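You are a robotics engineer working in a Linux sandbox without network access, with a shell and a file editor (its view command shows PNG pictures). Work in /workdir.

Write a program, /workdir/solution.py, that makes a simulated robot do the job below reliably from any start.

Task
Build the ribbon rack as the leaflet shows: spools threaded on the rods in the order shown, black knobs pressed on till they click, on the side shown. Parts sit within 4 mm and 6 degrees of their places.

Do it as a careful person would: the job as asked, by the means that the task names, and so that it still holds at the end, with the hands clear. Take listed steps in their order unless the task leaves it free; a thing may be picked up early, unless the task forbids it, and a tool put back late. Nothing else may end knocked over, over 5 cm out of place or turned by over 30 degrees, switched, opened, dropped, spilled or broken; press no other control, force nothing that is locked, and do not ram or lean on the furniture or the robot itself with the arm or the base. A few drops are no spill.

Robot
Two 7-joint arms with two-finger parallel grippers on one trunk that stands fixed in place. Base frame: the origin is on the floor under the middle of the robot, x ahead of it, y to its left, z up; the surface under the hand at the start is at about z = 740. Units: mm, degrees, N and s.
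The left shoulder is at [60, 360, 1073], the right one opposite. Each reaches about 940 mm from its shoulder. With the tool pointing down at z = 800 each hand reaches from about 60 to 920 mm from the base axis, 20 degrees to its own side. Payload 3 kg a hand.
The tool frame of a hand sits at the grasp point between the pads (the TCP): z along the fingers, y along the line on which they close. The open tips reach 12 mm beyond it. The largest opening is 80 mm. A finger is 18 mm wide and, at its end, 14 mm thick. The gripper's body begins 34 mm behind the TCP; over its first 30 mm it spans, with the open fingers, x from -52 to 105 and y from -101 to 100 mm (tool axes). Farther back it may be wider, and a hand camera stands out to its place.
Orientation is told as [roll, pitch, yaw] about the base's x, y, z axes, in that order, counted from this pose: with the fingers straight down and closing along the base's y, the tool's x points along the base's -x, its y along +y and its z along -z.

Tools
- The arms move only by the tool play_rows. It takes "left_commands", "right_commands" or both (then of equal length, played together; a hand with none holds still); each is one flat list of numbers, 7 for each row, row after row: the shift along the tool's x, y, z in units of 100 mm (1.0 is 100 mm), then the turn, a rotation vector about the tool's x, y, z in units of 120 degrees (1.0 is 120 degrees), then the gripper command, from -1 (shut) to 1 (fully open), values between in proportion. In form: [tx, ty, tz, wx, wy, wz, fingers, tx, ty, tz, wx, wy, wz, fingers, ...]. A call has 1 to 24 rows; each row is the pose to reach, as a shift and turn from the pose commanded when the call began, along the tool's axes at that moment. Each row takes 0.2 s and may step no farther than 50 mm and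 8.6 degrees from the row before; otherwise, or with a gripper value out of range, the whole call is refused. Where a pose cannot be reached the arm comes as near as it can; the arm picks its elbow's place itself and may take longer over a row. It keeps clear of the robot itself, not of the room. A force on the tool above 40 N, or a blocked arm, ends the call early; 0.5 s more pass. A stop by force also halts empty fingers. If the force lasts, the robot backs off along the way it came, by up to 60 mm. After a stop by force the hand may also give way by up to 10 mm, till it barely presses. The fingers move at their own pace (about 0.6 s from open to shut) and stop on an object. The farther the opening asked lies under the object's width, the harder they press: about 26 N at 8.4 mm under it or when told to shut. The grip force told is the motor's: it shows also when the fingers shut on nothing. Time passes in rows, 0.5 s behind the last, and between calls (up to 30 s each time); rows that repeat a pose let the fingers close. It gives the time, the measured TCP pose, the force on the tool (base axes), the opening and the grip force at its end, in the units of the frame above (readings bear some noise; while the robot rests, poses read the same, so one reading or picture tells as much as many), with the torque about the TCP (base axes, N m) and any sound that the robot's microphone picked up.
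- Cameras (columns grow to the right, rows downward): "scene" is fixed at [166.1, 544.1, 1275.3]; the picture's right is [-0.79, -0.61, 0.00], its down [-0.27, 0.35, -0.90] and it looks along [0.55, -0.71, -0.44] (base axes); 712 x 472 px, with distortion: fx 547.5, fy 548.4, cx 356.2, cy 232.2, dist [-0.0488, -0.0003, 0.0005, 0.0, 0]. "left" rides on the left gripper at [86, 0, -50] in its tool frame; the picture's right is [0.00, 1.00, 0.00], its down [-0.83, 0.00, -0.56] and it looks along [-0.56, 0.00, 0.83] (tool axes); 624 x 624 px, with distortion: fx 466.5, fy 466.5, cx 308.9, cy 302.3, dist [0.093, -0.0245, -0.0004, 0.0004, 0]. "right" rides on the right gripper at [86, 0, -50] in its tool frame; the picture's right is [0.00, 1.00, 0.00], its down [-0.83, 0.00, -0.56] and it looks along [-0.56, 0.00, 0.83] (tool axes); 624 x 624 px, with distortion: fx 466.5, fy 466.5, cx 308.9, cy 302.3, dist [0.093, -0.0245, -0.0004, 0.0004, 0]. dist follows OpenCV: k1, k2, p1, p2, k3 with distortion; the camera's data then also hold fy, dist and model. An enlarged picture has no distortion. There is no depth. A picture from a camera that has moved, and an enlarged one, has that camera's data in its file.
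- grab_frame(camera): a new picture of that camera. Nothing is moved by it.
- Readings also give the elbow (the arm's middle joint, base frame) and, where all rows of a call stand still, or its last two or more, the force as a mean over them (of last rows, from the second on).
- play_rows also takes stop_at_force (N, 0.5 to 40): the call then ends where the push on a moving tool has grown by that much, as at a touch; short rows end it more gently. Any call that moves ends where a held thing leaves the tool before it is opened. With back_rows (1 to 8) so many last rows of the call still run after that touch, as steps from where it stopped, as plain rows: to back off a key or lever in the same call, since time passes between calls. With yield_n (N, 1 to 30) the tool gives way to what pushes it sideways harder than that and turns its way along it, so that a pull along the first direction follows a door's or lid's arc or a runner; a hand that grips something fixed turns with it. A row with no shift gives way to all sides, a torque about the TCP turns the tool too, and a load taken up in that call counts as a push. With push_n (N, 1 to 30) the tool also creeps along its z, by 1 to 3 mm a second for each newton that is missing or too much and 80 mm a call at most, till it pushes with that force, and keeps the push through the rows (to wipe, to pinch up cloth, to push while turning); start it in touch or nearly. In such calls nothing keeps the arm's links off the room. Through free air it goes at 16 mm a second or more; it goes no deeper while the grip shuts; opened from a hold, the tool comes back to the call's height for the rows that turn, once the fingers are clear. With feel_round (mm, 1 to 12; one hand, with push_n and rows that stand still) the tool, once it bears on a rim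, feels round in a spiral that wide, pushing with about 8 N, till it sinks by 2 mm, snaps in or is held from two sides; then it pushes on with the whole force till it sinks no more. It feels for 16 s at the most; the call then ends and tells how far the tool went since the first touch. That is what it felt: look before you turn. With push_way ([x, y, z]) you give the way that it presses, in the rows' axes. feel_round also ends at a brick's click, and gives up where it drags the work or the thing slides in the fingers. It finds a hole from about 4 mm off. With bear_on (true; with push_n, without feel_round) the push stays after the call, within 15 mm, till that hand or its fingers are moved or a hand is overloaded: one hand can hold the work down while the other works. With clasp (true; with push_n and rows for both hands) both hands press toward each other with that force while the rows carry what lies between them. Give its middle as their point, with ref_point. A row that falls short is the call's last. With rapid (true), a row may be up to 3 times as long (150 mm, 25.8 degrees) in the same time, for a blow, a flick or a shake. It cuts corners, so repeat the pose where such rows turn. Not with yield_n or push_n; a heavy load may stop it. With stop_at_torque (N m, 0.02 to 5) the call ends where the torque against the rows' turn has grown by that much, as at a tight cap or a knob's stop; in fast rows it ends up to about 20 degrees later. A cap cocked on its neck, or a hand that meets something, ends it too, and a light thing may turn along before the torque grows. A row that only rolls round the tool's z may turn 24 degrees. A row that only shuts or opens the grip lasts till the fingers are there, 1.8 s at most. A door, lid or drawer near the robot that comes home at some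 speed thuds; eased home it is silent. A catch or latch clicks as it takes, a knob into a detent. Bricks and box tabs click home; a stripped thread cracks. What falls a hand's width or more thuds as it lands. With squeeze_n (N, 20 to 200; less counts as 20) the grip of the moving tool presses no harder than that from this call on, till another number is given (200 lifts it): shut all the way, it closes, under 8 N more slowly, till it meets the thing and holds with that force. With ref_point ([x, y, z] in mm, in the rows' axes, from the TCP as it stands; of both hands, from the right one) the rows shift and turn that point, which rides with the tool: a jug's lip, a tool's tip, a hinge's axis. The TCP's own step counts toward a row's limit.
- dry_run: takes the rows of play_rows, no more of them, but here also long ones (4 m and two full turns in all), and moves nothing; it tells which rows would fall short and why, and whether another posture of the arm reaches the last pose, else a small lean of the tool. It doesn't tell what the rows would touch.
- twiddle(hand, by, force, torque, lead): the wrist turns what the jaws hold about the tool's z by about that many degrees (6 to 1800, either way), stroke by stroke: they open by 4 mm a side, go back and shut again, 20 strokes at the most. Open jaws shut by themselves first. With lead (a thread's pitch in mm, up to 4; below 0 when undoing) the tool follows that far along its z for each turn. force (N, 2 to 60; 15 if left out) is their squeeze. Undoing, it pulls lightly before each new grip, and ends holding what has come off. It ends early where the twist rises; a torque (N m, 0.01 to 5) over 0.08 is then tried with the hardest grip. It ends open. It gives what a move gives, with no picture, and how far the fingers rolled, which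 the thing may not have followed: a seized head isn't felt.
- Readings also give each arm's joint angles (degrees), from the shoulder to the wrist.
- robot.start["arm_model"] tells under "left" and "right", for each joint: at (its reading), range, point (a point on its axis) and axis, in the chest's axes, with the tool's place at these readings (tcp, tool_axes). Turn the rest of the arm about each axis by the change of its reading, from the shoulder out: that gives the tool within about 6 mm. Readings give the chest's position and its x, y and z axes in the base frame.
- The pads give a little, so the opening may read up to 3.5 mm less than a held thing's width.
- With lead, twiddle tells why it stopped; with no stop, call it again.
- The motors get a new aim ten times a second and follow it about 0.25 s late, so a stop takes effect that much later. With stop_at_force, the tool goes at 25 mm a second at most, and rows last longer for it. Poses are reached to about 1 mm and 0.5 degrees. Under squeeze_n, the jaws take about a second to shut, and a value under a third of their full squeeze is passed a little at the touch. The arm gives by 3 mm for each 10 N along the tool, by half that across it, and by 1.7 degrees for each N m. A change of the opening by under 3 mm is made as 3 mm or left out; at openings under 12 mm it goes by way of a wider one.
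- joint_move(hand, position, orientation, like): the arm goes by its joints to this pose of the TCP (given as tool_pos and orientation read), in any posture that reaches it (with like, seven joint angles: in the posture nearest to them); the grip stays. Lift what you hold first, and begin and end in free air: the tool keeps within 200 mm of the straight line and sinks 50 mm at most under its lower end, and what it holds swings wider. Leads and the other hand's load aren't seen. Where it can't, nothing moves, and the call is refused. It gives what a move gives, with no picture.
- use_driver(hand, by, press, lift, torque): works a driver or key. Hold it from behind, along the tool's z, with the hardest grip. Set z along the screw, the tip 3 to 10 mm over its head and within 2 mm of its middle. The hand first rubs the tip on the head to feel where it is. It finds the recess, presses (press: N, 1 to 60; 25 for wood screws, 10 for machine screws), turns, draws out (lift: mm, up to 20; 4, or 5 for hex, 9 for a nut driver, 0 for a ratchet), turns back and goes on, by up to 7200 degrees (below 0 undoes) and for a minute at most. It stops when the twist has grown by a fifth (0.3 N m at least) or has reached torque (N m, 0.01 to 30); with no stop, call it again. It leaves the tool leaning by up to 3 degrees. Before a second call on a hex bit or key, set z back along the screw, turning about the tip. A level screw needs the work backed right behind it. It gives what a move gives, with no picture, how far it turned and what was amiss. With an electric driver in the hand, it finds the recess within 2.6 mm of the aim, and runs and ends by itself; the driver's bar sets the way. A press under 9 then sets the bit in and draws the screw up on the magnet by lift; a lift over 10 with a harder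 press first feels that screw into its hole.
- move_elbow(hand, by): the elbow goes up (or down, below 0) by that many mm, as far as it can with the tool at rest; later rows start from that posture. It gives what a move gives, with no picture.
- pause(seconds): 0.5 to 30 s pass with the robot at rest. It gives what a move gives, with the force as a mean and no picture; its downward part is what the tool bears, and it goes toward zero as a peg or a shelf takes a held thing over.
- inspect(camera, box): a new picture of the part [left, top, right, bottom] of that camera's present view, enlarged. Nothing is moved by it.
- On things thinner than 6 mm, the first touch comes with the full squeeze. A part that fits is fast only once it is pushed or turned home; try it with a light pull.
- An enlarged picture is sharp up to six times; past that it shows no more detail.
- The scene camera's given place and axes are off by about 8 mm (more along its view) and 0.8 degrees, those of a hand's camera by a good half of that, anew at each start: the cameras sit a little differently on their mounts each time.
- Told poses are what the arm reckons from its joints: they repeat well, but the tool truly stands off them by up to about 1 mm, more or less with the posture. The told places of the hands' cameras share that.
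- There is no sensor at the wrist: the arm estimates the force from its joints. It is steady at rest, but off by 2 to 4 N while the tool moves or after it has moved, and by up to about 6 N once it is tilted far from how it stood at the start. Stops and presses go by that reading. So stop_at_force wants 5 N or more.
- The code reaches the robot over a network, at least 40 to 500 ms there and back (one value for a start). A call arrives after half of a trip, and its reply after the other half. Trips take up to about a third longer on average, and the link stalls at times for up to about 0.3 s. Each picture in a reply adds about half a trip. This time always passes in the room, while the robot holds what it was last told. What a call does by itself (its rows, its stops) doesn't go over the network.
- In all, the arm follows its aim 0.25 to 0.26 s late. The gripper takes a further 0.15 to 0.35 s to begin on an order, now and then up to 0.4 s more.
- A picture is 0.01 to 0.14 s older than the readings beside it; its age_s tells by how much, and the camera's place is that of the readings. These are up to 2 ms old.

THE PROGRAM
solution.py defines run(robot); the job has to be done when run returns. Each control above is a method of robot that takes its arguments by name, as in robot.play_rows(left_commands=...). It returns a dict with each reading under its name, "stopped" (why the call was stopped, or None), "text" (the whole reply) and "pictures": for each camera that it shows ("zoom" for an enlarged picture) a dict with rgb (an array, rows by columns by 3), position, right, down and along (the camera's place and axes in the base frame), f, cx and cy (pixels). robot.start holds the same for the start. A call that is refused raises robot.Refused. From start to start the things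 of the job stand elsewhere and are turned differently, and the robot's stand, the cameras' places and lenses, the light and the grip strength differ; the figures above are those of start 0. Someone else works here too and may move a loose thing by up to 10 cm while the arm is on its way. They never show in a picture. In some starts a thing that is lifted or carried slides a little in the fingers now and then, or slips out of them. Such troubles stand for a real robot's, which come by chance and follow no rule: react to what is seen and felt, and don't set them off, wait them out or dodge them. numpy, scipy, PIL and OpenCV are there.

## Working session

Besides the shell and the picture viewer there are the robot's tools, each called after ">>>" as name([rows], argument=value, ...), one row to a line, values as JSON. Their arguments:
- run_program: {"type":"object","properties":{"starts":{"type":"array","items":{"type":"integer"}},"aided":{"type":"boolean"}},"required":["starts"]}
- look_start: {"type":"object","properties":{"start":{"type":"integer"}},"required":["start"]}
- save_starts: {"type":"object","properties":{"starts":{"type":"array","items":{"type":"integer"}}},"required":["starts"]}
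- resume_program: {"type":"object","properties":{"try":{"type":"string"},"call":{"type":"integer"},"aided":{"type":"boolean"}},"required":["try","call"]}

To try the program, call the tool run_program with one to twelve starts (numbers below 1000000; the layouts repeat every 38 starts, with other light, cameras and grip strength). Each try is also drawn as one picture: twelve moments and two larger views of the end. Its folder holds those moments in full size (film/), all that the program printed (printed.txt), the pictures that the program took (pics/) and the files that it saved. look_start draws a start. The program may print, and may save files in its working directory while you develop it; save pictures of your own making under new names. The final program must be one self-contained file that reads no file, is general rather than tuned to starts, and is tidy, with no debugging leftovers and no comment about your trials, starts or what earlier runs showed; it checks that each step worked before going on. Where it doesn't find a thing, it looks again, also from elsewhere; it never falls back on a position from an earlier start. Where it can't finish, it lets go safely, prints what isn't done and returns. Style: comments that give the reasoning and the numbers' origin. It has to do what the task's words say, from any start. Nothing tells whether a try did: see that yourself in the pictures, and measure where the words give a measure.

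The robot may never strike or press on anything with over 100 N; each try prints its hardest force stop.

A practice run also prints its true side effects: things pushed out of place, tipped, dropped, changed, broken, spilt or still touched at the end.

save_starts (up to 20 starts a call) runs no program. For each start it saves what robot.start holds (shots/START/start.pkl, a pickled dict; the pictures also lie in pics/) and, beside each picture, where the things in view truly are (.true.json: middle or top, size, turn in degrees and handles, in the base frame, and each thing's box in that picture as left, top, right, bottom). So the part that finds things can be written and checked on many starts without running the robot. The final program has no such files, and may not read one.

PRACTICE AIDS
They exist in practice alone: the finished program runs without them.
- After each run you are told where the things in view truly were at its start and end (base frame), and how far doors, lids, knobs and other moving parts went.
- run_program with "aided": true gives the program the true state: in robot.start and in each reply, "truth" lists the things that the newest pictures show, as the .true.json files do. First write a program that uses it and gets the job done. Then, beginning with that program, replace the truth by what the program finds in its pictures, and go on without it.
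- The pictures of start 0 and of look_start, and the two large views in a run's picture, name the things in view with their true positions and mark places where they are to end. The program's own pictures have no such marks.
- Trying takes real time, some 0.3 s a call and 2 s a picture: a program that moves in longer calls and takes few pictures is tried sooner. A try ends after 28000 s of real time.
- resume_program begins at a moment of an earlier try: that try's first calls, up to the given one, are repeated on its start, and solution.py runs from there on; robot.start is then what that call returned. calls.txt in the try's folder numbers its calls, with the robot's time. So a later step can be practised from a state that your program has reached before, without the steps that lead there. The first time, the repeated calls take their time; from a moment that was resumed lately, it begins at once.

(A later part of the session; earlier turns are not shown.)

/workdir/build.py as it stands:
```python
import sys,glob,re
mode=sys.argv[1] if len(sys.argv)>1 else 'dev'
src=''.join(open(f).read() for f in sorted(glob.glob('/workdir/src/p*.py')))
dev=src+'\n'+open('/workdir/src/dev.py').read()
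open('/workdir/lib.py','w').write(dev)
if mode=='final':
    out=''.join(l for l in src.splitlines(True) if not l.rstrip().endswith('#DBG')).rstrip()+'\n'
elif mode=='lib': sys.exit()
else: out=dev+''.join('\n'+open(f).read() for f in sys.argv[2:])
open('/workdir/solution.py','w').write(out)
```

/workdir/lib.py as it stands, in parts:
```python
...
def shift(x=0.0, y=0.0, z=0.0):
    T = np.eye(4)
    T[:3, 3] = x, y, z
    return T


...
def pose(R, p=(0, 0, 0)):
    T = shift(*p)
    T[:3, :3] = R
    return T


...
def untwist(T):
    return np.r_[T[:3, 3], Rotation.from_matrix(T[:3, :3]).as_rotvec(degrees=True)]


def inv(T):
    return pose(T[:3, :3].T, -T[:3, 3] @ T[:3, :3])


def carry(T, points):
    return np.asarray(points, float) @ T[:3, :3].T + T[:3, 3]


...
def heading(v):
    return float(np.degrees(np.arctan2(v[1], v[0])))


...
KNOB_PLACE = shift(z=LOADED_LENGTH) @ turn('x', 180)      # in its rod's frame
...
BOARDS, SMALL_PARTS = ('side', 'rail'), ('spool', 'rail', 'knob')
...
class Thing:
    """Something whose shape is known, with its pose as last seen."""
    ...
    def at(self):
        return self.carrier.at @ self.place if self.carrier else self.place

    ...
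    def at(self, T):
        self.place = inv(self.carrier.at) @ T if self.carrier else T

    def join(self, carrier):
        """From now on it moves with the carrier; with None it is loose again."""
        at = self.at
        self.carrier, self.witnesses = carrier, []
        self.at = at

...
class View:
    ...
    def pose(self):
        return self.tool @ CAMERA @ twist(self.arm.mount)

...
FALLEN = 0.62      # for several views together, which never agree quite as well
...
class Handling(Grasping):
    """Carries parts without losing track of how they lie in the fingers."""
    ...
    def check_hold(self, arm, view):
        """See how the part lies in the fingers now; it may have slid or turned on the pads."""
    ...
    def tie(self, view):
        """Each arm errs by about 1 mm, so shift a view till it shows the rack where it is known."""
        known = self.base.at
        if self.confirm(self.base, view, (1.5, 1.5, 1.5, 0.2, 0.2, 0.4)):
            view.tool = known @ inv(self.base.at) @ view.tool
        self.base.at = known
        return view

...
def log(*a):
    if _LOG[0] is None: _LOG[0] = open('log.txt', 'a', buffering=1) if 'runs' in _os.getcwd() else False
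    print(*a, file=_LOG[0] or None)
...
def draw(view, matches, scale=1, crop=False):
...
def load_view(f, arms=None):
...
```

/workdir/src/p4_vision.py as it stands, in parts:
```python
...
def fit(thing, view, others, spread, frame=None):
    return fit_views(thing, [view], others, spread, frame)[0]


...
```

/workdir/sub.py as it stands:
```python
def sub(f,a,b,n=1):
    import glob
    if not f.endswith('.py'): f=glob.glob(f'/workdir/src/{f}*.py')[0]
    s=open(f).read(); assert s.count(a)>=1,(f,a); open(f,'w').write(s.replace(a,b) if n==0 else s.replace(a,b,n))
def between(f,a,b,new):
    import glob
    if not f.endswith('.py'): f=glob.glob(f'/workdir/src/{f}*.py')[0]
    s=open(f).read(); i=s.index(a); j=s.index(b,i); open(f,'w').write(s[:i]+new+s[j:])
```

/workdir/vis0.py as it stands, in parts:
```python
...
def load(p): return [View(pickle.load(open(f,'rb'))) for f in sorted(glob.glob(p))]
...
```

```bash
cd /workdir && cat t1.py; cat > t8.py <<'E'
import sys; from lib import *
from PIL import Image
fs = sys.argv[1:]; out = Image.new('RGB', (624 * min(2, len(fs)), 624 * ((len(fs) + 1) // 2)))
for i, f in enumerate(fs):
    v = load_view(f'runs/{f}.pkl'); kind, name, place = v.raw['held']
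    part = Thing(kind, v.tool @ place, name); part.join(v.arm) if hasattr(v.arm, 'at') else None
    e = fit(part, v, [], (2, 0.7, 2, 0.5, 2, 0.5), v.tool)
    print(f, round(e.support, 2), round(e.share, 2), len(e.points), untwist(inv(v.tool) @ part.at @ inv(place)).round(1))
    out.paste(draw(v, [e]), (624 * (i % 2), 624 * (i // 2)))
out.save('v/a.png')
E
python t8.py 054_start13/v003 054_start13/v004 054_start13/v005 054_start13/v006; sed -n 1,200p src/p4_vision.py
```

```text
import sys, glob
from lib import *
import lib
def one(f):
    v = load_view(f); h = v.raw['held']
    if not h or h[0] != 'loaded rod': return
    arm = v.arm; arm.at = arm.tool
    part = Thing('loaded rod', h[2]); part.carrier = arm; arm.held = part
    print(f)
    Handling.check_hold(None, arm, v)
for f in sys.argv[1:]: one(f)
054_start13/v003 0.57 0.62 184 [-1.1 -0.   0.6 -0.  -1.3  0.4]
054_start13/v004 0.58 0.62 181 [-0.2 -0.1 -0.1  0.   0.8 -0.2]
054_start13/v005 0.66 0.67 199 [-0.4  1.4  3.5 -0.   0.2 -0.1]
054_start13/v006 0.66 0.68 201 [-0.   0.4  0.3 -0.   0.4 -0.3]
# --------------------------------------------------------------------------
# Seeing: a known shape is found by laying its edges on those of a picture
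# --------------------------------------------------------------------------

def loop(corners):
    return list(zip(corners, corners[1:] + corners[:1]))


def rectangle(xs, ys, z):
    return loop([(xs[0], ys[0], z), (xs[1], ys[0], z), (xs[1], ys[1], z), (xs[0], ys[1], z)])


def board(outline):
    """The edges of a board 12 thick that is sawn to this outline, midway on their bevels."""
    faces = [loop([(x, y, z) for x, z in outline]) for y in (-5.7, 5.7)]
    return faces[0] + faces[1] + [((x, -5.7, z), (x, 5.7, z)) for x, z in outline]


def circles(rings):
    """Short chords stand for circles; they are set out so that their middles lie on them."""
    lines = []
    for radius, z in rings:
        count = int(12 + 1.5 * radius)
        lines += loop(list(ring(radius / np.cos(np.pi / count), z, count)))
    return lines


def sampled(lines, spacing):
    """Points along the lines, and the lines' directions there."""
    points, directions = [], []
    for a, b in np.array(lines, float):
        count = max(int(np.linalg.norm(b - a) / spacing), 1)
        points.append(a + np.outer((np.arange(count) + 0.5) / count, b - a))
        directions.append(np.tile(unit(b - a), (count, 1)))
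    return np.vstack(points), np.vstack(directions)


def loaded_profile(middle):
    return KNOB_PROFILE[1:-1] + middle + [(r, LOADED_LENGTH - z) for r, z in KNOB_PROFILE[-2:0:-1]]


# The outlines of turned parts.  Between its flanges a spool shows the ribbon, which lies deeper,
# and in a picture the light eats into a black knob's outline.
RIBBON_RADIUS = 27.1
PROFILES = {'knob': [(r - 0.15, np.clip(z, 0.1, KNOB_LENGTH - 0.1)) for r, z in KNOB_PROFILE[1:-1]],
            'rod': ROD_PROFILE[1:-1],
            'spool': [(RIBBON_RADIUS, -8.5), (RIBBON_RADIUS, 8.5)],
            'loaded rod': loaded_profile([(RIBBON_RADIUS, 34), (RIBBON_RADIUS, 131)])}
EDGES = {
    'layout': sampled(rectangle(MAT_X, MAT_Y, 0)
                      + sum((rectangle((x - 24, x + 24), (y - 24, y + 24), 9) for x, y in HOLDERS), []) * 3
                      + sum((rectangle((-99, 99), (y - 17.3, y + 17.3), 12) for y in STANDS), [])
                      + [np.add(line, (0, y, 0)) for line in board(SIDE_OUTLINE) for y in STANDS], 8),
    'base': sampled(sum((rectangle((-102, 102), (-85, 85), z) for z in (0, BASE_TOP)), [])
                    + sum((rectangle((-90.5, 90.5), (y - 6.5, y + 6.5), BASE_TOP)
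                           for y in (-SLOT_Y, SLOT_Y)), []), 4),
    'side': sampled(board([(90, 0), (-90, 0)] + SIDE_OUTLINE), 3),
    'side in a slot': sampled(board([(90, 13), (-90, 13)] + SIDE_OUTLINE), 3),
    # Long straight edges are everywhere, so a rail's ends count threefold.
    'rail': sampled([(a, b) for a, b in board(RAIL_OUTLINE)
                     for _ in range(3 if abs(a[0] + b[0]) == 160 else 1)], 3),
    'spool': sampled(circles((r, z) for r in SPOOL_RINGS for z in (-10, 10)), 9),
    'knob': sampled(circles(PROFILES['knob']), 9),
    'rod': sampled(circles(PROFILES['rod']), 9),
    'loaded rod': sampled(circles(loaded_profile([(SPOOL_RADIUS, z)
                                                  for z in range(33, 134, 20)])), 9),
}


def flanks(profile, eye):
    """The straight parts of a turned thing's outline, as seen from the eye (in its frame)."""
    lines = []
    for (r0, z0), (r1, z1) in zip(profile, profile[1:]):
        if abs(z1 - z0) > 4:
            grazing = (r0 + (r1 - r0) * (eye[2] - z0) / (z1 - z0)) / (np.hypot(*eye[:2]) + 1e-9)
            for sign in (1, -1):
                a = np.arctan2(eye[1], eye[0]) + sign * np.arccos(np.clip(grazing, -1, 1))
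                lines.append([(r * np.cos(a), r * np.sin(a), z) for r, z in ((r0, z0), (r1, z1))])
    return sampled(lines, 2)


def edge_field(image):
    """An image's edges as complex numbers: twice the direction across, and a strength up to 1."""
    shade = np.log(image + 25)
    slope = cv2.Sobel(shade, cv2.CV_32F, 1, 0) + 1j * cv2.Sobel(shade, cv2.CV_32F, 0, 1)
    field = (slope ** 2).sum(2)
    return field / (np.abs(field) + 0.25)


class View:
    """A picture from a hand's camera."""

    def __init__(self, arm, picture):
        self.arm, self.tool = arm, arm.tool
        self.f, self.centre = picture['f'], np.array([picture['cx'], picture['cy']])
        self.image = cv2.GaussianBlur(np.float32(picture['rgb']), (0, 0), 0.8)
        self.size = np.array(self.image.shape[1::-1])
        self.hands = arm.hand[:2] + arm.partner.hand

    @property
    def pose(self):
        return self.tool @ CAMERA @ twist(self.arm.mount)

    def project(self, points):
        local = carry(inv(self.pose), points)
        return local[..., :2] / np.maximum(local[..., 2:], 1e-3) * self.f + self.centre

    def colours(self, pixels, image=None):
        """The picture's colours at a table of pixel positions."""
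        return cv2.remap(self.image if image is None else image, np.float32(pixels), None,
                         cv2.INTER_LINEAR, borderMode=cv2.BORDER_REPLICATE)

    def colour(self, points):
        """The median colour of some points in the room."""
        return np.median(self.colours(self.project(points)[None])[0], 0)

    def edge_maps(self):
        """For eight directions: how well an edge within a few pixels runs that way.

        Where edges abound, as in the wood's grain, they count less.
        """
        field, maps = edge_field(self.image), []
        for way in np.arange(8) * np.pi / 8:
            along = np.maximum((field * np.exp(-2j * way)).real, 0) ** 2 / (np.abs(field) + 1e-6)
            near = cv2.GaussianBlur(cv2.dilate(np.float32(along), np.ones((5, 5))), (0, 0), 1.5)
            maps.append(near - 0.5 * cv2.GaussianBlur(near, (0, 0), 15))
        return np.array(maps)

    def hidden(self, points, things, grow):
        """Which points lie behind one of the things."""
        eye, found = self.pose[:3, 3], np.zeros(len(points), bool)
        rays = unit(points - eye)
        for thing in things:
            back = inv(thing.at)
            for solid in thing.solids:
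                miss = np.linalg.norm(np.cross(rays, carry(thing.at, solid.middle) - eye), axis=1)
                near = np.flatnonzero((miss < solid.radius + 3 * abs(grow)) & ~found)
                if len(near):
                    found[near] = solid.blocks(carry(back, eye), carry(back, points[near]), grow)
        return found

    def shows(self, points, things=()):
        """Which points are in the picture and not behind a hand or these things."""
        pixels = self.project(points)
        inside = ((pixels > 6) & (pixels < self.size - 7)).all(1)
        # Stop short of the points, so that what they rest on does not count as hiding them.
        short = points[inside] + 4 * unit(self.pose[:3, 3] - points[inside])
        inside[inside] = ~self.hidden(short, [*self.hands, *things], 0.8)
        return inside


class Edges:
    """The edges of a thing that a view should show, and where the picture has them."""

    def __init__(self, view, thing, others):
        self.view, self.thing = view, thing
        eye = view.pose[:3, 3]
        points, directions = EDGES[thing.kind]
        if thing.kind == 'side':
            slots = [other for other in others if other.kind in ('base', 'stand')]
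            if clearance(carry(thing.at, [(0, 0, 6)]), 0, slots) < 0:
                points, directions = EDGES['side in a slot']
        own = np.ones(len(points), bool)       # the points that the thing itself may hide
        if thing.kind in PROFILES:
            more = flanks(PROFILES[thing.kind], carry(inv(thing.at), eye))
            points, directions = np.vstack([points, more[0]]), np.vstack([directions, more[1]])
            own = np.r_[own, np.hypot(*more[0][:, :2].T) < RIBBON_RADIUS - 1]
        world, along = carry(thing.at, points), directions @ thing.at[:3, :3].T
        rays = unit(world - eye)
        across = np.cross(rays, along)
        keep = np.linalg.norm(across, axis=1) > 0.25           # not seen end-on
        keep &= ~(own & view.hidden(world - rays, [thing], -0.45 if thing.kind in BOARDS else -0.15))
        if thing.kind == 'knob':       # black on black: only its outline can be seen
            beside = [view.hidden(world + 50 * rays + side * unit(across), [thing], 0)
                      for side in (1, -1)]
            keep &= ~(beside[0] & beside[1])
        self.share = keep.sum()
        keep &= view.shows(world, [other for other in others if other is not thing])
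        self.share = keep.sum() / max(self.share, 1)           # how much of it is in view
        self.points = points[keep]
        step = unit(view.project(world + 0.1 * along) - view.project(world))[keep]
        self.normals = step[:, ::-1] * [1, -1]
        for rider in others:           # what is built on the base helps to place it
            if rider.carrier is thing and thing.kind == 'base':
                more = Edges(view, rider, others)
                self.points = np.vstack([self.points, carry(rider.place, more.points)])
                self.normals = np.vstack([self.normals, more.normals])
        self.found = self.pixels
        self.weights = np.zeros(len(self.points))

    @property
    def pixels(self):
        return self.view.project(carry(self.thing.at, self.points))

    @property
    def misses(self):
        """How far the picture's edges lie from the thing's, in pixels."""
        return ((self.found - self.pixels) * self.normals).sum(1)

    def rates(self, frame):
```

View /workdir/v/a.png

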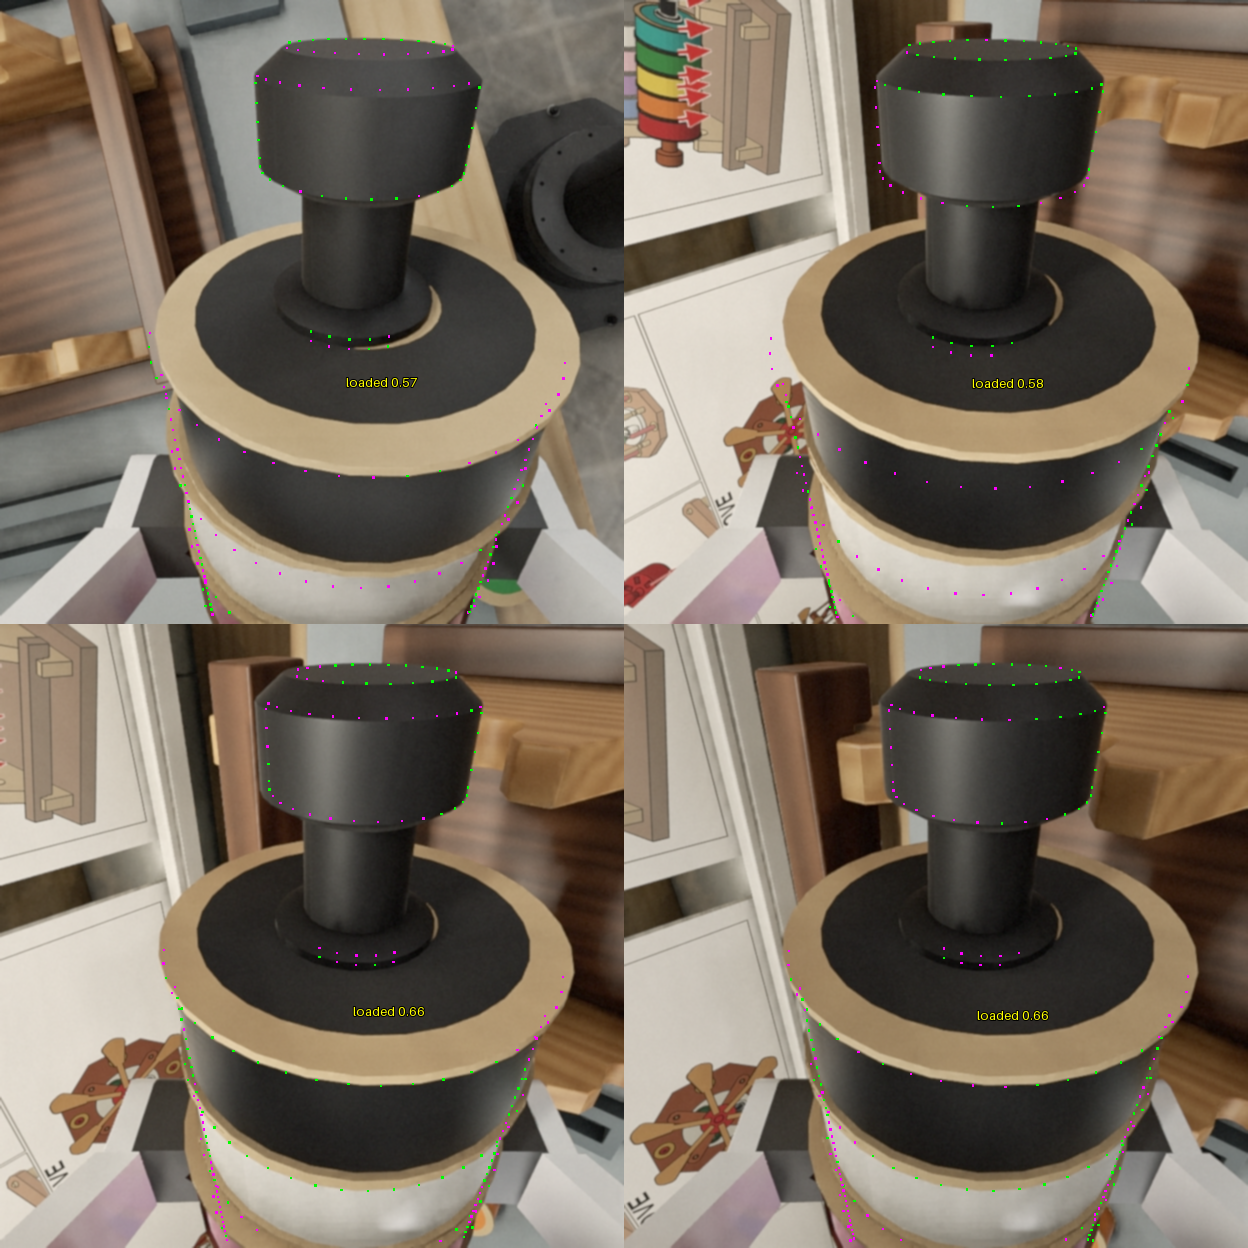

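```bash
cd /workdir && sed -n 200,330p src/p4_vision.py; cat > t9.py <<'E'
import sys, glob; from lib import *
import lib
lib.log = lambda *a: None
def err(at, t):
    c = carry(at, (0, 0, 73)); yaw = heading(at[:3, 2])
    return np.r_[c - t['centre'], (yaw - t['yaw'] + 90 + 90) % 180 - 90, np.degrees(np.arccos(abs(at[2, 2]))) - t['tilt']].round(1)
rows = []
for f in sorted(sum((glob.glob(f'runs/{r}/v*.pkl') for r in sys.argv[1:]), [])):
    c = pickle_load = lib._pk.load(open(f, 'rb'))
    if not c['held'] or c['held'][0] != 'loaded rod': continue
    v = load_view(f); place = c['held'][2]; at = v.tool @ place
    ts = [t for t in c['truth'] or [] if 'ribbon rod' in t['name']]
    if not ts or abs(at[2, 2]) > 0.3: continue
    t = min(ts, key=lambda t: np.linalg.norm(np.array(t['centre']) - at[:3, 3]))
    part = Thing('loaded rod', at); e = fit(part, v, [], (2, 0.7, 2, 0.5, 2, 0.5), v.tool)
    P = min((np.eye(4), KNOB_PLACE), key=lambda P: np.linalg.norm((at @ P)[:3, 3] - v.pose[:3, 3]))
    end = Thing('knob', at @ P); e2 = fit(end, v, [], (2, 0.7, 1, 0.01, 2, 2), v.tool)
    print(f[5:-4], 'knob' if P is KNOB_PLACE else 'head', 'whole', round(e.support, 2), err(part.at, t), '| end', round(e2.support, 2), round(e2.share, 2), len(e2.points), err(end.at @ inv(P), t))
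E
python t9.py 054_start13 051_start0 051_start28 050_start30 051_start34 | cut -c1-170
```

```text
    def rates(self, frame):
        """Pixels that each edge moves per mm or degree that the thing moves in this frame."""
        camera, world = self.view.pose, carry(self.thing.at, self.points)
        local = carry(inv(camera), world)
        slope = (self.normals * local[:, :2]).sum(1) / local[:, 2]
        pull = np.c_[self.normals, -slope] * self.view.f / local[:, 2:] @ camera[:3, :3].T
        return np.c_[pull @ frame[:3, :3],
                     np.radians(np.cross(world - frame[:3, 3], pull)) @ frame[:3, :3]]

    def contrast(self, reach):
        """Across each edge, pixel by pixel: the step in colour as a share of the brightness."""
        lines = self.pixels[:, None] + self.normals[:, None] * np.arange(-reach - 1, reach + 2)[:, None]
        along = self.normals[:, None, ::-1] * [1.5, -1.5]
        left, middle, right = (self.view.colours(lines + k * along) for k in (-1, 0, 1))
        mean = (left + middle + right) / 3
        step = np.linalg.norm(mean[:, 2:] - mean[:, :-2], axis=2)
        step -= 0.5 * np.linalg.norm(left - right, axis=2)[:, 1:-1]     # an edge that runs another way
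        return np.maximum(step, 0) / (mean.mean((1, 2))[:, None] + 40)

    def match(self, reach):
        """Pair each edge with the picture's nearest strong one."""
        steps = self.contrast(reach + 1)
        before, here, after = steps[:, :-2], steps[:, 1:-1], steps[:, 2:]
        offsets = np.arange(-reach, reach + 1)
        merit = np.sqrt(here) * np.exp(-(offsets / reach) ** 2) * (here >= before) * (here > after)
        best = np.arange(len(steps)), merit.argmax(1)
        fine = (after - before)[best] / (2 * np.maximum(2 * here - before - after, 1e-6)[best])
        self.found = self.pixels + self.normals * (offsets[best[1]] + np.clip(fine, -0.5, 0.5))[:, None]
        self.weights = (merit[best] > 0) * np.clip((here[best] - 0.03) / 0.07, 0, 1)

    @property
    def support(self):
        """The share of the edges that the picture bears out, to 0.6 mm or a pixel and a bit."""
        if len(self.points) < 12:
            return 0.0
        pixels_per_mm = self.view.f / np.linalg.norm(self.thing.middle - self.view.pose[:3, 3])
        return np.mean(self.weights * (np.abs(self.misses) < max(1.2, 0.6 * pixels_per_mm)))


class Guess:
    """Where a thing is thought to be, give or take (x, y, z, and turns about them).

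    The spread counts along the given frame's axes.  By default that lies at the thing's middle
    and has the thing's own axes, for a board with z turned up however the board lies.
    """

    def __init__(self, thing, spread, frame=None):
        self.thing, self.spread = thing, np.array(spread, float)
        if frame is None:
            frame = (flat_pose(*thing.middle, heading(thing.at[:3, 0])) if thing.kind in BOARDS
                     else pose(thing.at[:3, :3], thing.middle))
        self.frame = frame
        self.relative = inv(self.frame) @ thing.at
        self.change = np.zeros(6)

    @property
    def moved_frame(self):
        return shift(*(self.frame[:3, :3] @ self.change[:3])) @ self.frame

    def move(self, by):
        self.change = self.change + by
        self.thing.at = self.frame @ twist(self.change) @ self.relative


MOUNT_SPREAD = np.array([5, 5, 5, 0.6, 0.6, 0.6])      # as the robot's description gives it


def adjust(guesses, matches, arm=None):
    """Least squares: move the things, and the arm's camera if given, onto the matched edges."""
    spread = np.concatenate([guess.spread for guess in guesses] + [MOUNT_SPREAD] * (arm is not None))
    columns = {guess.thing: 6 * i for i, guess in enumerate(guesses)}
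    for _ in range(4 if arm is None else 12):
        state = np.concatenate([g.change for g in guesses] + ([arm.mount] if arm else []))
        normal, right = np.diag(spread ** -2.0), -state / spread ** 2
        for edges in matches:
            at = columns[edges.thing]
            rates = np.zeros((len(edges.points), len(spread)))
            rates[:, at:at + 6] = edges.rates(guesses[at // 6].moved_frame)
            if arm:
                rates[:, -6:] = -edges.rates(edges.view.pose)
            misses = edges.misses
            # Stray edges count little; neighbouring points err alike, hence 1.5 pixels.
            scale = max(0.5, 1.5 * np.median(np.abs(misses)))
            weighted = rates.T * edges.weights / (1 + (misses / scale) ** 2) / 1.5 ** 2
            normal, right = normal + weighted @ rates, right + weighted @ misses
        step = np.linalg.solve(normal, right)
        for i, guess in enumerate(guesses):
            guess.move(step[6 * i:6 * i + 6])
        if arm:
            arm.mount = arm.mount + step[-6:]


def search(guess, matches):
    """Try random moves within the guess's spread, ever more finely around the best."""
    rates = np.vstack([edges.rates(guess.moved_frame) for edges in matches])
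    blur = np.sqrt(((rates * guess.spread) ** 2).sum(1).mean())
    reach = int(min(3 * blur + 4, 150))
    steps = np.vstack([edges.contrast(reach) for edges in matches])
    steps = np.float32(steps / (steps + 0.15))
    moves, width = np.zeros((1, 6)), guess.spread
    random = np.random.default_rng(0)
    while blur > 1:
        blur /= 2.5
        soft = cv2.GaussianBlur(steps, (0, 1), max(blur / 3, 0.5))
        moves = np.vstack([moves, moves[random.integers(len(moves), size=2500)]
                           + random.normal(size=(2500, 6)) * width])
        at = np.clip(np.rint(moves @ rates.T) + reach, 0, 2 * reach).astype(int)
        merit = soft[np.arange(len(soft)), at].mean(1) - 0.004 * ((moves / guess.spread) ** 2).sum(1)
        moves, width = moves[np.argsort(-merit)[:40]], width / 2.5
    guess.move(moves[0])


def fit_views(thing, views, others, spread, frame=None):
    """Move the thing to where the views show it, and return its matched edges in each."""
    guess = Guess(thing, spread, frame)
    for reach in (None, 5, 3, 2):
        matches = [Edges(view, thing, others) for view in views]
        seen = [edges for edges in matches if len(edges.points) >= 12]
        if not seen:
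            break
        if reach is None:
            search(guess, seen)
        else:
            for edges in seen:
                edges.match(reach)
            adjust([guess], seen)
    return matches


def fit(thing, view, others, spread, frame=None):
    return fit_views(thing, [view], others, spread, frame)[0]
050_start30/v078 knob whole 0.35 [ -2.7 -24.9   7.8   3.6   6.4] | end 0.47 1.0 70 [ -2.8 -25.4   8.7   6.2   4.9]
050_start30/v079 knob whole 0.44 [ -2.1 -22.5   7.7   3.7   6.1] | end 0.48 1.0 73 [ -3.1 -23.2   7.9   5.2   5.5]
050_start30/v080 knob whole 0.41 [ -2.3 -23.9   7.8   3.6   6.3] | end 0.4 1.0 72 [ -0.9 -26.9   7.3   2.3   5.4]
050_start30/v124 knob whole 0.68 [ 0.4  0.5 -1.8 -0.3 -1.1] | end 0.96 1.0 74 [-0.7 -0.1  0.4 -0.  -1.7]
050_start30/v125 knob whole 0.67 [ 0.7  0.2 -2.6 -1.2 -1.2] | end 0.95 1.0 75 [-0.1 -0.3 -1.3 -1.1 -1.1]
050_start30/v126 knob whole 0.64 [ 0.2  0.8 -2.6 -0.4 -1.1] | end 0.94 1.0 74 [ 0.4  0.3 -1.9 -1.2 -1.6]
051_start0/v077 knob whole 0.35 [-3.4  0.5  2.8  0.5  3.1] | end 0.89 1.0 64 [-0.4 -0.1 -0.9 -1.6 -0.3]
051_start0/v078 knob whole 0.42 [-3.3 -0.9  2.6  1.9  3.1] | end 0.93 1.0 64 [-0.1  0.3 -0.6 -1.6 -0.4]
051_start0/v079 knob whole 0.73 [ 0.4 -0.  -0.8 -0.  -0.1] | end 0.94 1.0 63 [-0.4 -0.4 -0.2  0.2  0.1]
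051_start0/v114 knob whole 0.72 [ 1.9  1.  -2.6 -1.6 -1.7] | end 0.95 1.0 73 [ 0.7  0.5 -0.2 -1.4 -0.8]
051_start0/v115 knob whole 0.66 [ 1.5  0.6 -3.6  1.3 -1.5] | end 0.94 1.0 73 [ 1.4  0.  -1.6  0.6 -1.1]
051_start0/v116 knob whole 0.71 [ 0.7  0.9 -3.7  1.5 -1.5] | end 0.93 1.0 73 [ 0.6  0.3 -1.9  0.9 -1. ]
051_start28/v083 knob whole 0.62 [ 0.9  0.7 -0.9 -0.1 -0.4] | end 0.86 1.0 70 [ 0.9  0.5  0.8 -0.3 -0.5]
051_start28/v084 knob whole 0.64 [-0.1  1.3 -1.1  0.2 -0.4] | end 0.89 1.0 70 [-0.4  1.1 -0.2  0.3 -0.1]
051_start28/v085 knob whole 0.63 [ 0.7  0.9 -3.2  0.2 -1. ] | end 0.86 1.0 70 [-0.1  0.4 -0.2  0.4 -0.1]
051_start28/v120 knob whole 0.54 [-0.5  0.2  1.4 -1.2  2.8] | end 0.94 1.0 71 [-0.2 -0.1  0.2 -2.   0.4]
051_start28/v121 knob whole 0.54 [-0.7  0.9  1.2 -1.   2.5] | end 0.93 1.0 71 [-0.3  0.7 -0.4 -1.9  0.5]
051_start28/v122 knob whole 0.5 [-1.5  0.9  2.8  0.4  2.2] | end 0.93 1.0 71 [ 0.1  0.7 -0.2 -1.9 -0.1]
051_start34/v096 knob whole 0.67 [ 0.8 -0.2 -1.6 -0.3 -1.9] | end 0.96 1.0 70 [ 0.6 -0.4 -0.6 -0.6 -2.2]
051_start34/v097 knob whole 0.69 [ 0.4  0.4 -0.6 -0.1 -0.4] | end 0.9 1.0 70 [ 0.8  0.2 -0.6 -0.8 -0.8]
051_start34/v098 knob whole 0.68 [ 0.1 -0.1 -1.6 -0.  -0. ] | end 0.93 1.0 70 [-0.4 -0.5 -1.  -0.  -0. ]
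051_start34/v133 knob whole 0.29 [ -1.2 -29.1  13.1  -4.3  12.3] | end 0.25 1.0 70 [  0.3 -27.2  12.1  -5.6  11.6]
051_start34/v134 knob whole 0.3 [ -1.5 -28.2  14.   -3.2  12.4] | end 0.27 1.0 69 [ -1.4 -25.9  13.5  -5.4  11.3]
051_start34/v135 knob whole 0.29 [ -3.  -26.9  13.3  -0.9  12.6] | end 0.22 1.0 70 [ -1.9 -28.9  12.4  -2.3  12.3]
054_start13/v004 knob whole 0.58 [-1.6  0.3  2.6  1.1  0.2] | end 0.95 1.0 66 [-0.9  0.2  1.5  1.   0.1]
054_start13/v005 knob whole 0.66 [-0.  -0.  -1.4  0.6  0.7] | end 0.85 1.0 66 [-1.1 -0.5  1.3  1.1  0.8]
054_start13/v006 knob whole 0.66 [ 0.1 -0.1 -1.4  0.7  0.2] | end 0.82 1.0 67 [-0.4 -0.5  0.3  0.6 -0.2]
```

```bash
cd /workdir && python - <<'E'
from sub import *
between('p7', '    def check_hold(self, arm, view):', '    def tie(self, view):', '''    def check_hold(self, arm, view):
        """See how the part lies in the fingers now; it may have slid or turned on the pads."""
        part, before = arm.held, arm.held.place
        kind, end = part.kind, shift()
        # The pads leave a part free to slide along the tool's x and z, and to turn about its y.
        searches = [((0,), (2, 0.7, 2, 0.5, 2, 0.5)), ((0,), (7, 0.7, 7, 1, 12, 1))]
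        if kind in BOARDS and abs(before[1, 1]) > 0.7:      # edge-on, that does not show
            searches = [((0,), (0.02, 0.7, 0.02, 0.5, 0.02, 0.5))]
        if kind == 'loaded rod':      # it has play in its spools, so go by the end under the camera
            kind, end = 'knob', max(end, KNOB_PLACE, key=lambda end: (before @ end)[0, 3])
            searches = [((0,), (2, 0.7, 1, 0.01, 2, 2)), (range(-40, 21, 10), (6, 0.7, 4, 0.01, 12, 2))]
        for slides, spread in searches:
            fits = [(0.5 if kind == part.kind else FALLEN, before)]
            for slide in slides:
                twin = Thing(kind, view.tool @ shift(slide) @ before @ end)
                support = fit(twin, view, [], spread, view.tool).support
                fits.append((support, inv(view.tool) @ twin.at @ inv(end)))
                log('   hold', part.name, 'support', round(support, 2), 'moved', untwist(fits[-1][1] @ inv(before)).round(2))  #DBG
            part.place = max(fits, key=lambda found: found[0])[1]
            if part.place is not before:
                return

''')
E
python build.py lib; cat > t9.py <<'E'
import sys, glob; from lib import *
import lib
L = []
lib.log = lambda *a: L.append(a[3])
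def err(at, t):
    c = carry(at, (0, 0, 73)); yaw = heading(at[:3, 2])
    return np.r_[c - t['centre'], (yaw - t['yaw'] + 90 + 90) % 180 - 90, np.degrees(np.arccos(abs(at[2, 2]))) - t['tilt']].round(1)
rows = []; firsts = []
for f in sorted(sum((glob.glob(f'runs/{r}/v*.pkl') for r in sys.argv[1:]), [])):
    c = lib._pk.load(open(f, 'rb'))
    if not c['held'] or c['held'][0] != 'loaded rod': continue
    v = load_view(f); place = c['held'][2]; at = v.tool @ place
    ts = [t for t in c['truth'] or [] if 'ribbon rod' in t['name']]
    t = min(ts, key=lambda t: np.linalg.norm(np.array(t['centre']) - at[:3, 3])) if ts else None
    arm = v.arm; arm.at = arm.tool; part = Thing('loaded rod', place); part.carrier = arm; arm.held = part
    L.clear(); Handling.check_hold(None, arm, v); e = err(part.at, t) if t else np.zeros(5)
    firsts.append(L[0]); rows.append(e)
    if len(L) > 1 or np.abs(e).max() > 3: print(f[5:-4], np.round(L, 2), e)
print(len(rows), 'first support percentiles', np.percentile(firsts, [5, 10, 25, 50]), 'median |err|', np.median(np.abs(rows), 0))
E
(python t9.py '050_start*' > v/k.txt 2>&1 &); python t9.py '051_start*' 054_start13 | cut -c1-170; sleep 5; cat v/k.txt
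```

```text
051_start0/v076 [0.93] [-0.7 -0.4  0.1 33.3  0.4]
051_start13/v073 [0.12 0.34 0.18 0.16 0.27 0.09 0.22 0.13] [ 5.7 13.4  6.2 -5.1  4.5]
051_start13/v074 [0.28 0.12 0.25 0.19 0.34 0.3  0.25 0.25] [ 4.6 -3.5 15.2 12.5 -2.2]
051_start13/v075 [0.3  0.14 0.23 0.13 0.04 0.32 0.33 0.35] [ 4.5 -2.9 15.6 12.  -2.3]
051_start13/v076 [0.27 0.14 0.22 0.21 0.26 0.26 0.08 0.18] [ 4.8 -3.2 15.  12.4 -2. ]
051_start13/v077 [0.32 0.36 0.19 0.25 0.11 0.34 0.36 0.47] [ 3.6 -2.3 15.8  9.4 -0. ]
051_start13/v078 [0.33 0.26 0.16 0.2  0.04 0.26 0.3  0.43] [ 3.7 -1.9 15.7 10.4 -0. ]
051_start13/v079 [0.25 0.14 0.14 0.28 0.05 0.2  0.23 0.15] [ 4.5 -2.7 16.6 10.4 -0. ]
051_start13/v080 [0.33 0.38 0.12 0.24 0.13 0.26 0.38 0.43] [ 4.3 -2.4 16.4  9.5  0.9]
051_start13/v081 [0.31 0.36 0.17 0.2  0.18 0.31 0.34 0.36] [ 3.8 -2.7 16.9 10.4 -0.4]
051_start13/v082 [0.2  0.35 0.11 0.18 0.06 0.12 0.22 0.11] [ 4.4 -2.8 16.4 11.4 -1.7]
051_start21/v080 [0.87] [ 0.   1.   0.1 47.1  0.5]
051_start21/v117 [0.92] [-2.1 -1.   0.8 20.5  0.8]
051_start28/v082 [0.85] [ 0.1  0.3  0.3 30.8  0.8]
051_start28/v119 [0.92] [-0.4  1.1  1.2  6.1  1.1]
051_start29/v075 [0.79] [ 0.9  1.9  1.3 46.9  1.5]
051_start29/v112 [0.88] [-1.  -1.   1.2 21.4  2.1]
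051_start31/v080 [0.9] [-0.3 -0.8 -0.7 32.5  0.5]
051_start31/v122 [0.96] [-1.1 -0.8 -0.6  9.9  0.1]
051_start32/v083 [0.88] [ 0.2  0.1 -0.3 31.7  0.5]
051_start32/v120 [0.94] [ 0.2 -0.2 -0.2  8.9 -0.1]
051_start33/v094 [0.82] [-0.4  1.   0.3 47.8  0.2]
051_start33/v132 [0.96] [-0.8 -0.8 -0.2  9.8  0.7]
051_start34/v095 [0.94] [ 0.1 -0.2  0.5 31.2  1. ]
051_start34/v132 [0.19 0.98 0.68 0.41 0.21 0.13 0.38 0.23] [ 0.7 -0.6 -0.2 14.1 -0.3]
051_start34/v133 [0.25 0.73 0.73 0.43 0.24 0.23 0.37 0.52] [-3.8  3.9  7.9 -1.3  8.7]
051_start34/v134 [0.27 0.77 0.72 0.39 0.32 0.27 0.18 0.  ] [-4.   4.1  8.  -0.5  7.9]
051_start34/v135 [0.22 0.7  0.65 0.38 0.38 0.29 0.35 0.43] [-3.2  3.8  7.4 -0.6  8.2]
051_start36/v075 [0.92] [ 0.1  0.4 -0.6 30.7 -0.5]
051_start36/v112 [0.93] [-0.2  0.7 -0.1 15.2  0.6]
051_start37/v089 [0.84] [ 1.   1.3 -0.2 31.8  0.3]
051_start63/v080 [0.91] [ 2.2  0.5  0.8 46.5  0. ]
051_start63/v122 [0.96] [ 0.1  0.6  0.6 19.6  0.4]
054_start13/v003 [0.9] [ 0.7  1.1  1.7 67.5  0.9]
98 first support percentiles [0.25 0.31 0.86 0.91] median |err| [0.75 0.5  0.8  0.9  0.6 ]
050_start16/v077 [0.9] [-0.8 -0.1 -0.6 29.5  0.8]
050_start16/v115 [0.96] [-0.6  0.1 -1.  17.7  0.7]
050_start19/v080 [0.83] [  0.3   0.5   0.7 -21.8   0.6]
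050_start19/v081 [0.83] [ 0.7 -0.1  0.1 25.8 -3.1]
050_start19/v083 [0.83] [-0.7 -0.1 -0.9 14.7 -1.3]
050_start19/v118 [0.9] [ -0.2   0.4   0.  -33.5  -0.1]
050_start19/v119 [0.94] [-0.3  0.5 -0.2 11.4 -0.4]
050_start19/v120 [0.94] [-0.6  0.   0.2  7.5  0.3]
050_start20/v100 [0.92] [ -0.    0.1  -0.1 -20.1   0.3]
050_start20/v101 [0.91] [ 0.8  0.5 -0.8 46.1 -1.9]
050_start20/v102 [0.95] [  0.8   0.3  -0.5 -10.7  -0.1]
050_start20/v103 [0.91] [ 1.8 -0.1 -2.2  8.9 -0.8]
050_start20/v140 [0.93] [ -0.1   0.6   0.5 -31.9   1.3]
050_start20/v141 [0.95] [-0.3 -0.3  0.2 -4.  -2.2]
050_start20/v142 [0.93] [-0.5  0.1  0.9  6.9  0.5]
050_start20/v143 [0.95] [-0.5  0.6  1.   7.4  0.5]
050_start22/v092 [0.87] [ 0.4  1.2  0.4 48.4  0.6]
050_start22/v129 [0.97] [ -0.4   0.1  -0.1 -31.2   0.3]
050_start22/v131 [0.91] [ 0.8 -0.4 -2.4  7.8 -1.8]
050_start22/v132 [0.91] [ 1.3 -0.2 -2.4  7.8 -1.9]
050_start23/v080 [0.8] [-2.  -1.1  1.5 32.   2. ]
050_start23/v123 [0.96] [-1.4 -1.2  0.8 19.   1. ]
050_start24/v087 [0.89] [ 0.7 -0.5 -0.  47.4  0.2]
050_start24/v124 [0.95] [  0.6  -0.5   0.5 -29.9  -0.2]
050_start24/v125 [0.92] [-0.4 -0.9  0.4 -3.5 -2.6]
050_start24/v127 [0.92] [ 0.5 -0.6 -1.6 -5.3 -1.1]
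050_start25/v083 [0.95] [ 0.1 -0.4 -0.2 23.3  0.4]
050_start26/v087 [0.85] [ 0.9  0.8  0.6 45.6  1.1]
050_start26/v124 [0.92] [-0.4  0.5 -0.6 20.6  0.8]
050_start27/v085 [0.9] [ -1.4  -0.2   0.4 -16.1   1. ]
050_start27/v122 [0.8] [ -0.3   1.8   0.6 -40.5   0.7]
050_start27/v123 [0.96] [-0.6  0.7  0.5  5.3  0.5]
050_start27/v124 [0.96] [-1.3  0.6 -0.2  4.4  0.3]
050_start30/v077 [0.3  0.86 0.93 0.92 0.06 0.31 0.17 0.17] [ 0.9  1.  -0.4 43.3 -0.3]
050_start30/v078 [0.47 0.45 0.85 0.81 0.38 0.47 0.34 0.38] [ 0.   0.3  0.4  1.6 -0.1]
050_start30/v079 [0.48 0.49 0.84 0.6  0.44 0.43 0.39 0.46] [-0.2  0.7  0.9  1.7 -0. ]
050_start30/v080 [0.4  0.49 0.84 0.8  0.49 0.39 0.27 0.22] [ 0.4  0.3  0.6  1.5 -0.1]
050_start30/v123 [0.96] [-1.1 -1.4  0.2 17.7 -0.2]
050_start35/v087 [0.79] [ 1.4 -0.1 -0.  45.7  0.6]
050_start35/v124 [0.93] [ -0.9   1.6  -0.4 -32.1   0.2]
050_start35/v125 [0.91] [ 1.6  2.3 -0.8  4.4 -0.5]
050_start35/v127 [0.97] [-0.5  1.9 -0.6  3.7  0.7]
81 first support percentiles [0.79 0.83 0.89 0.92] median |err| [0.7 0.5 0.6 2.3 0.5]
```

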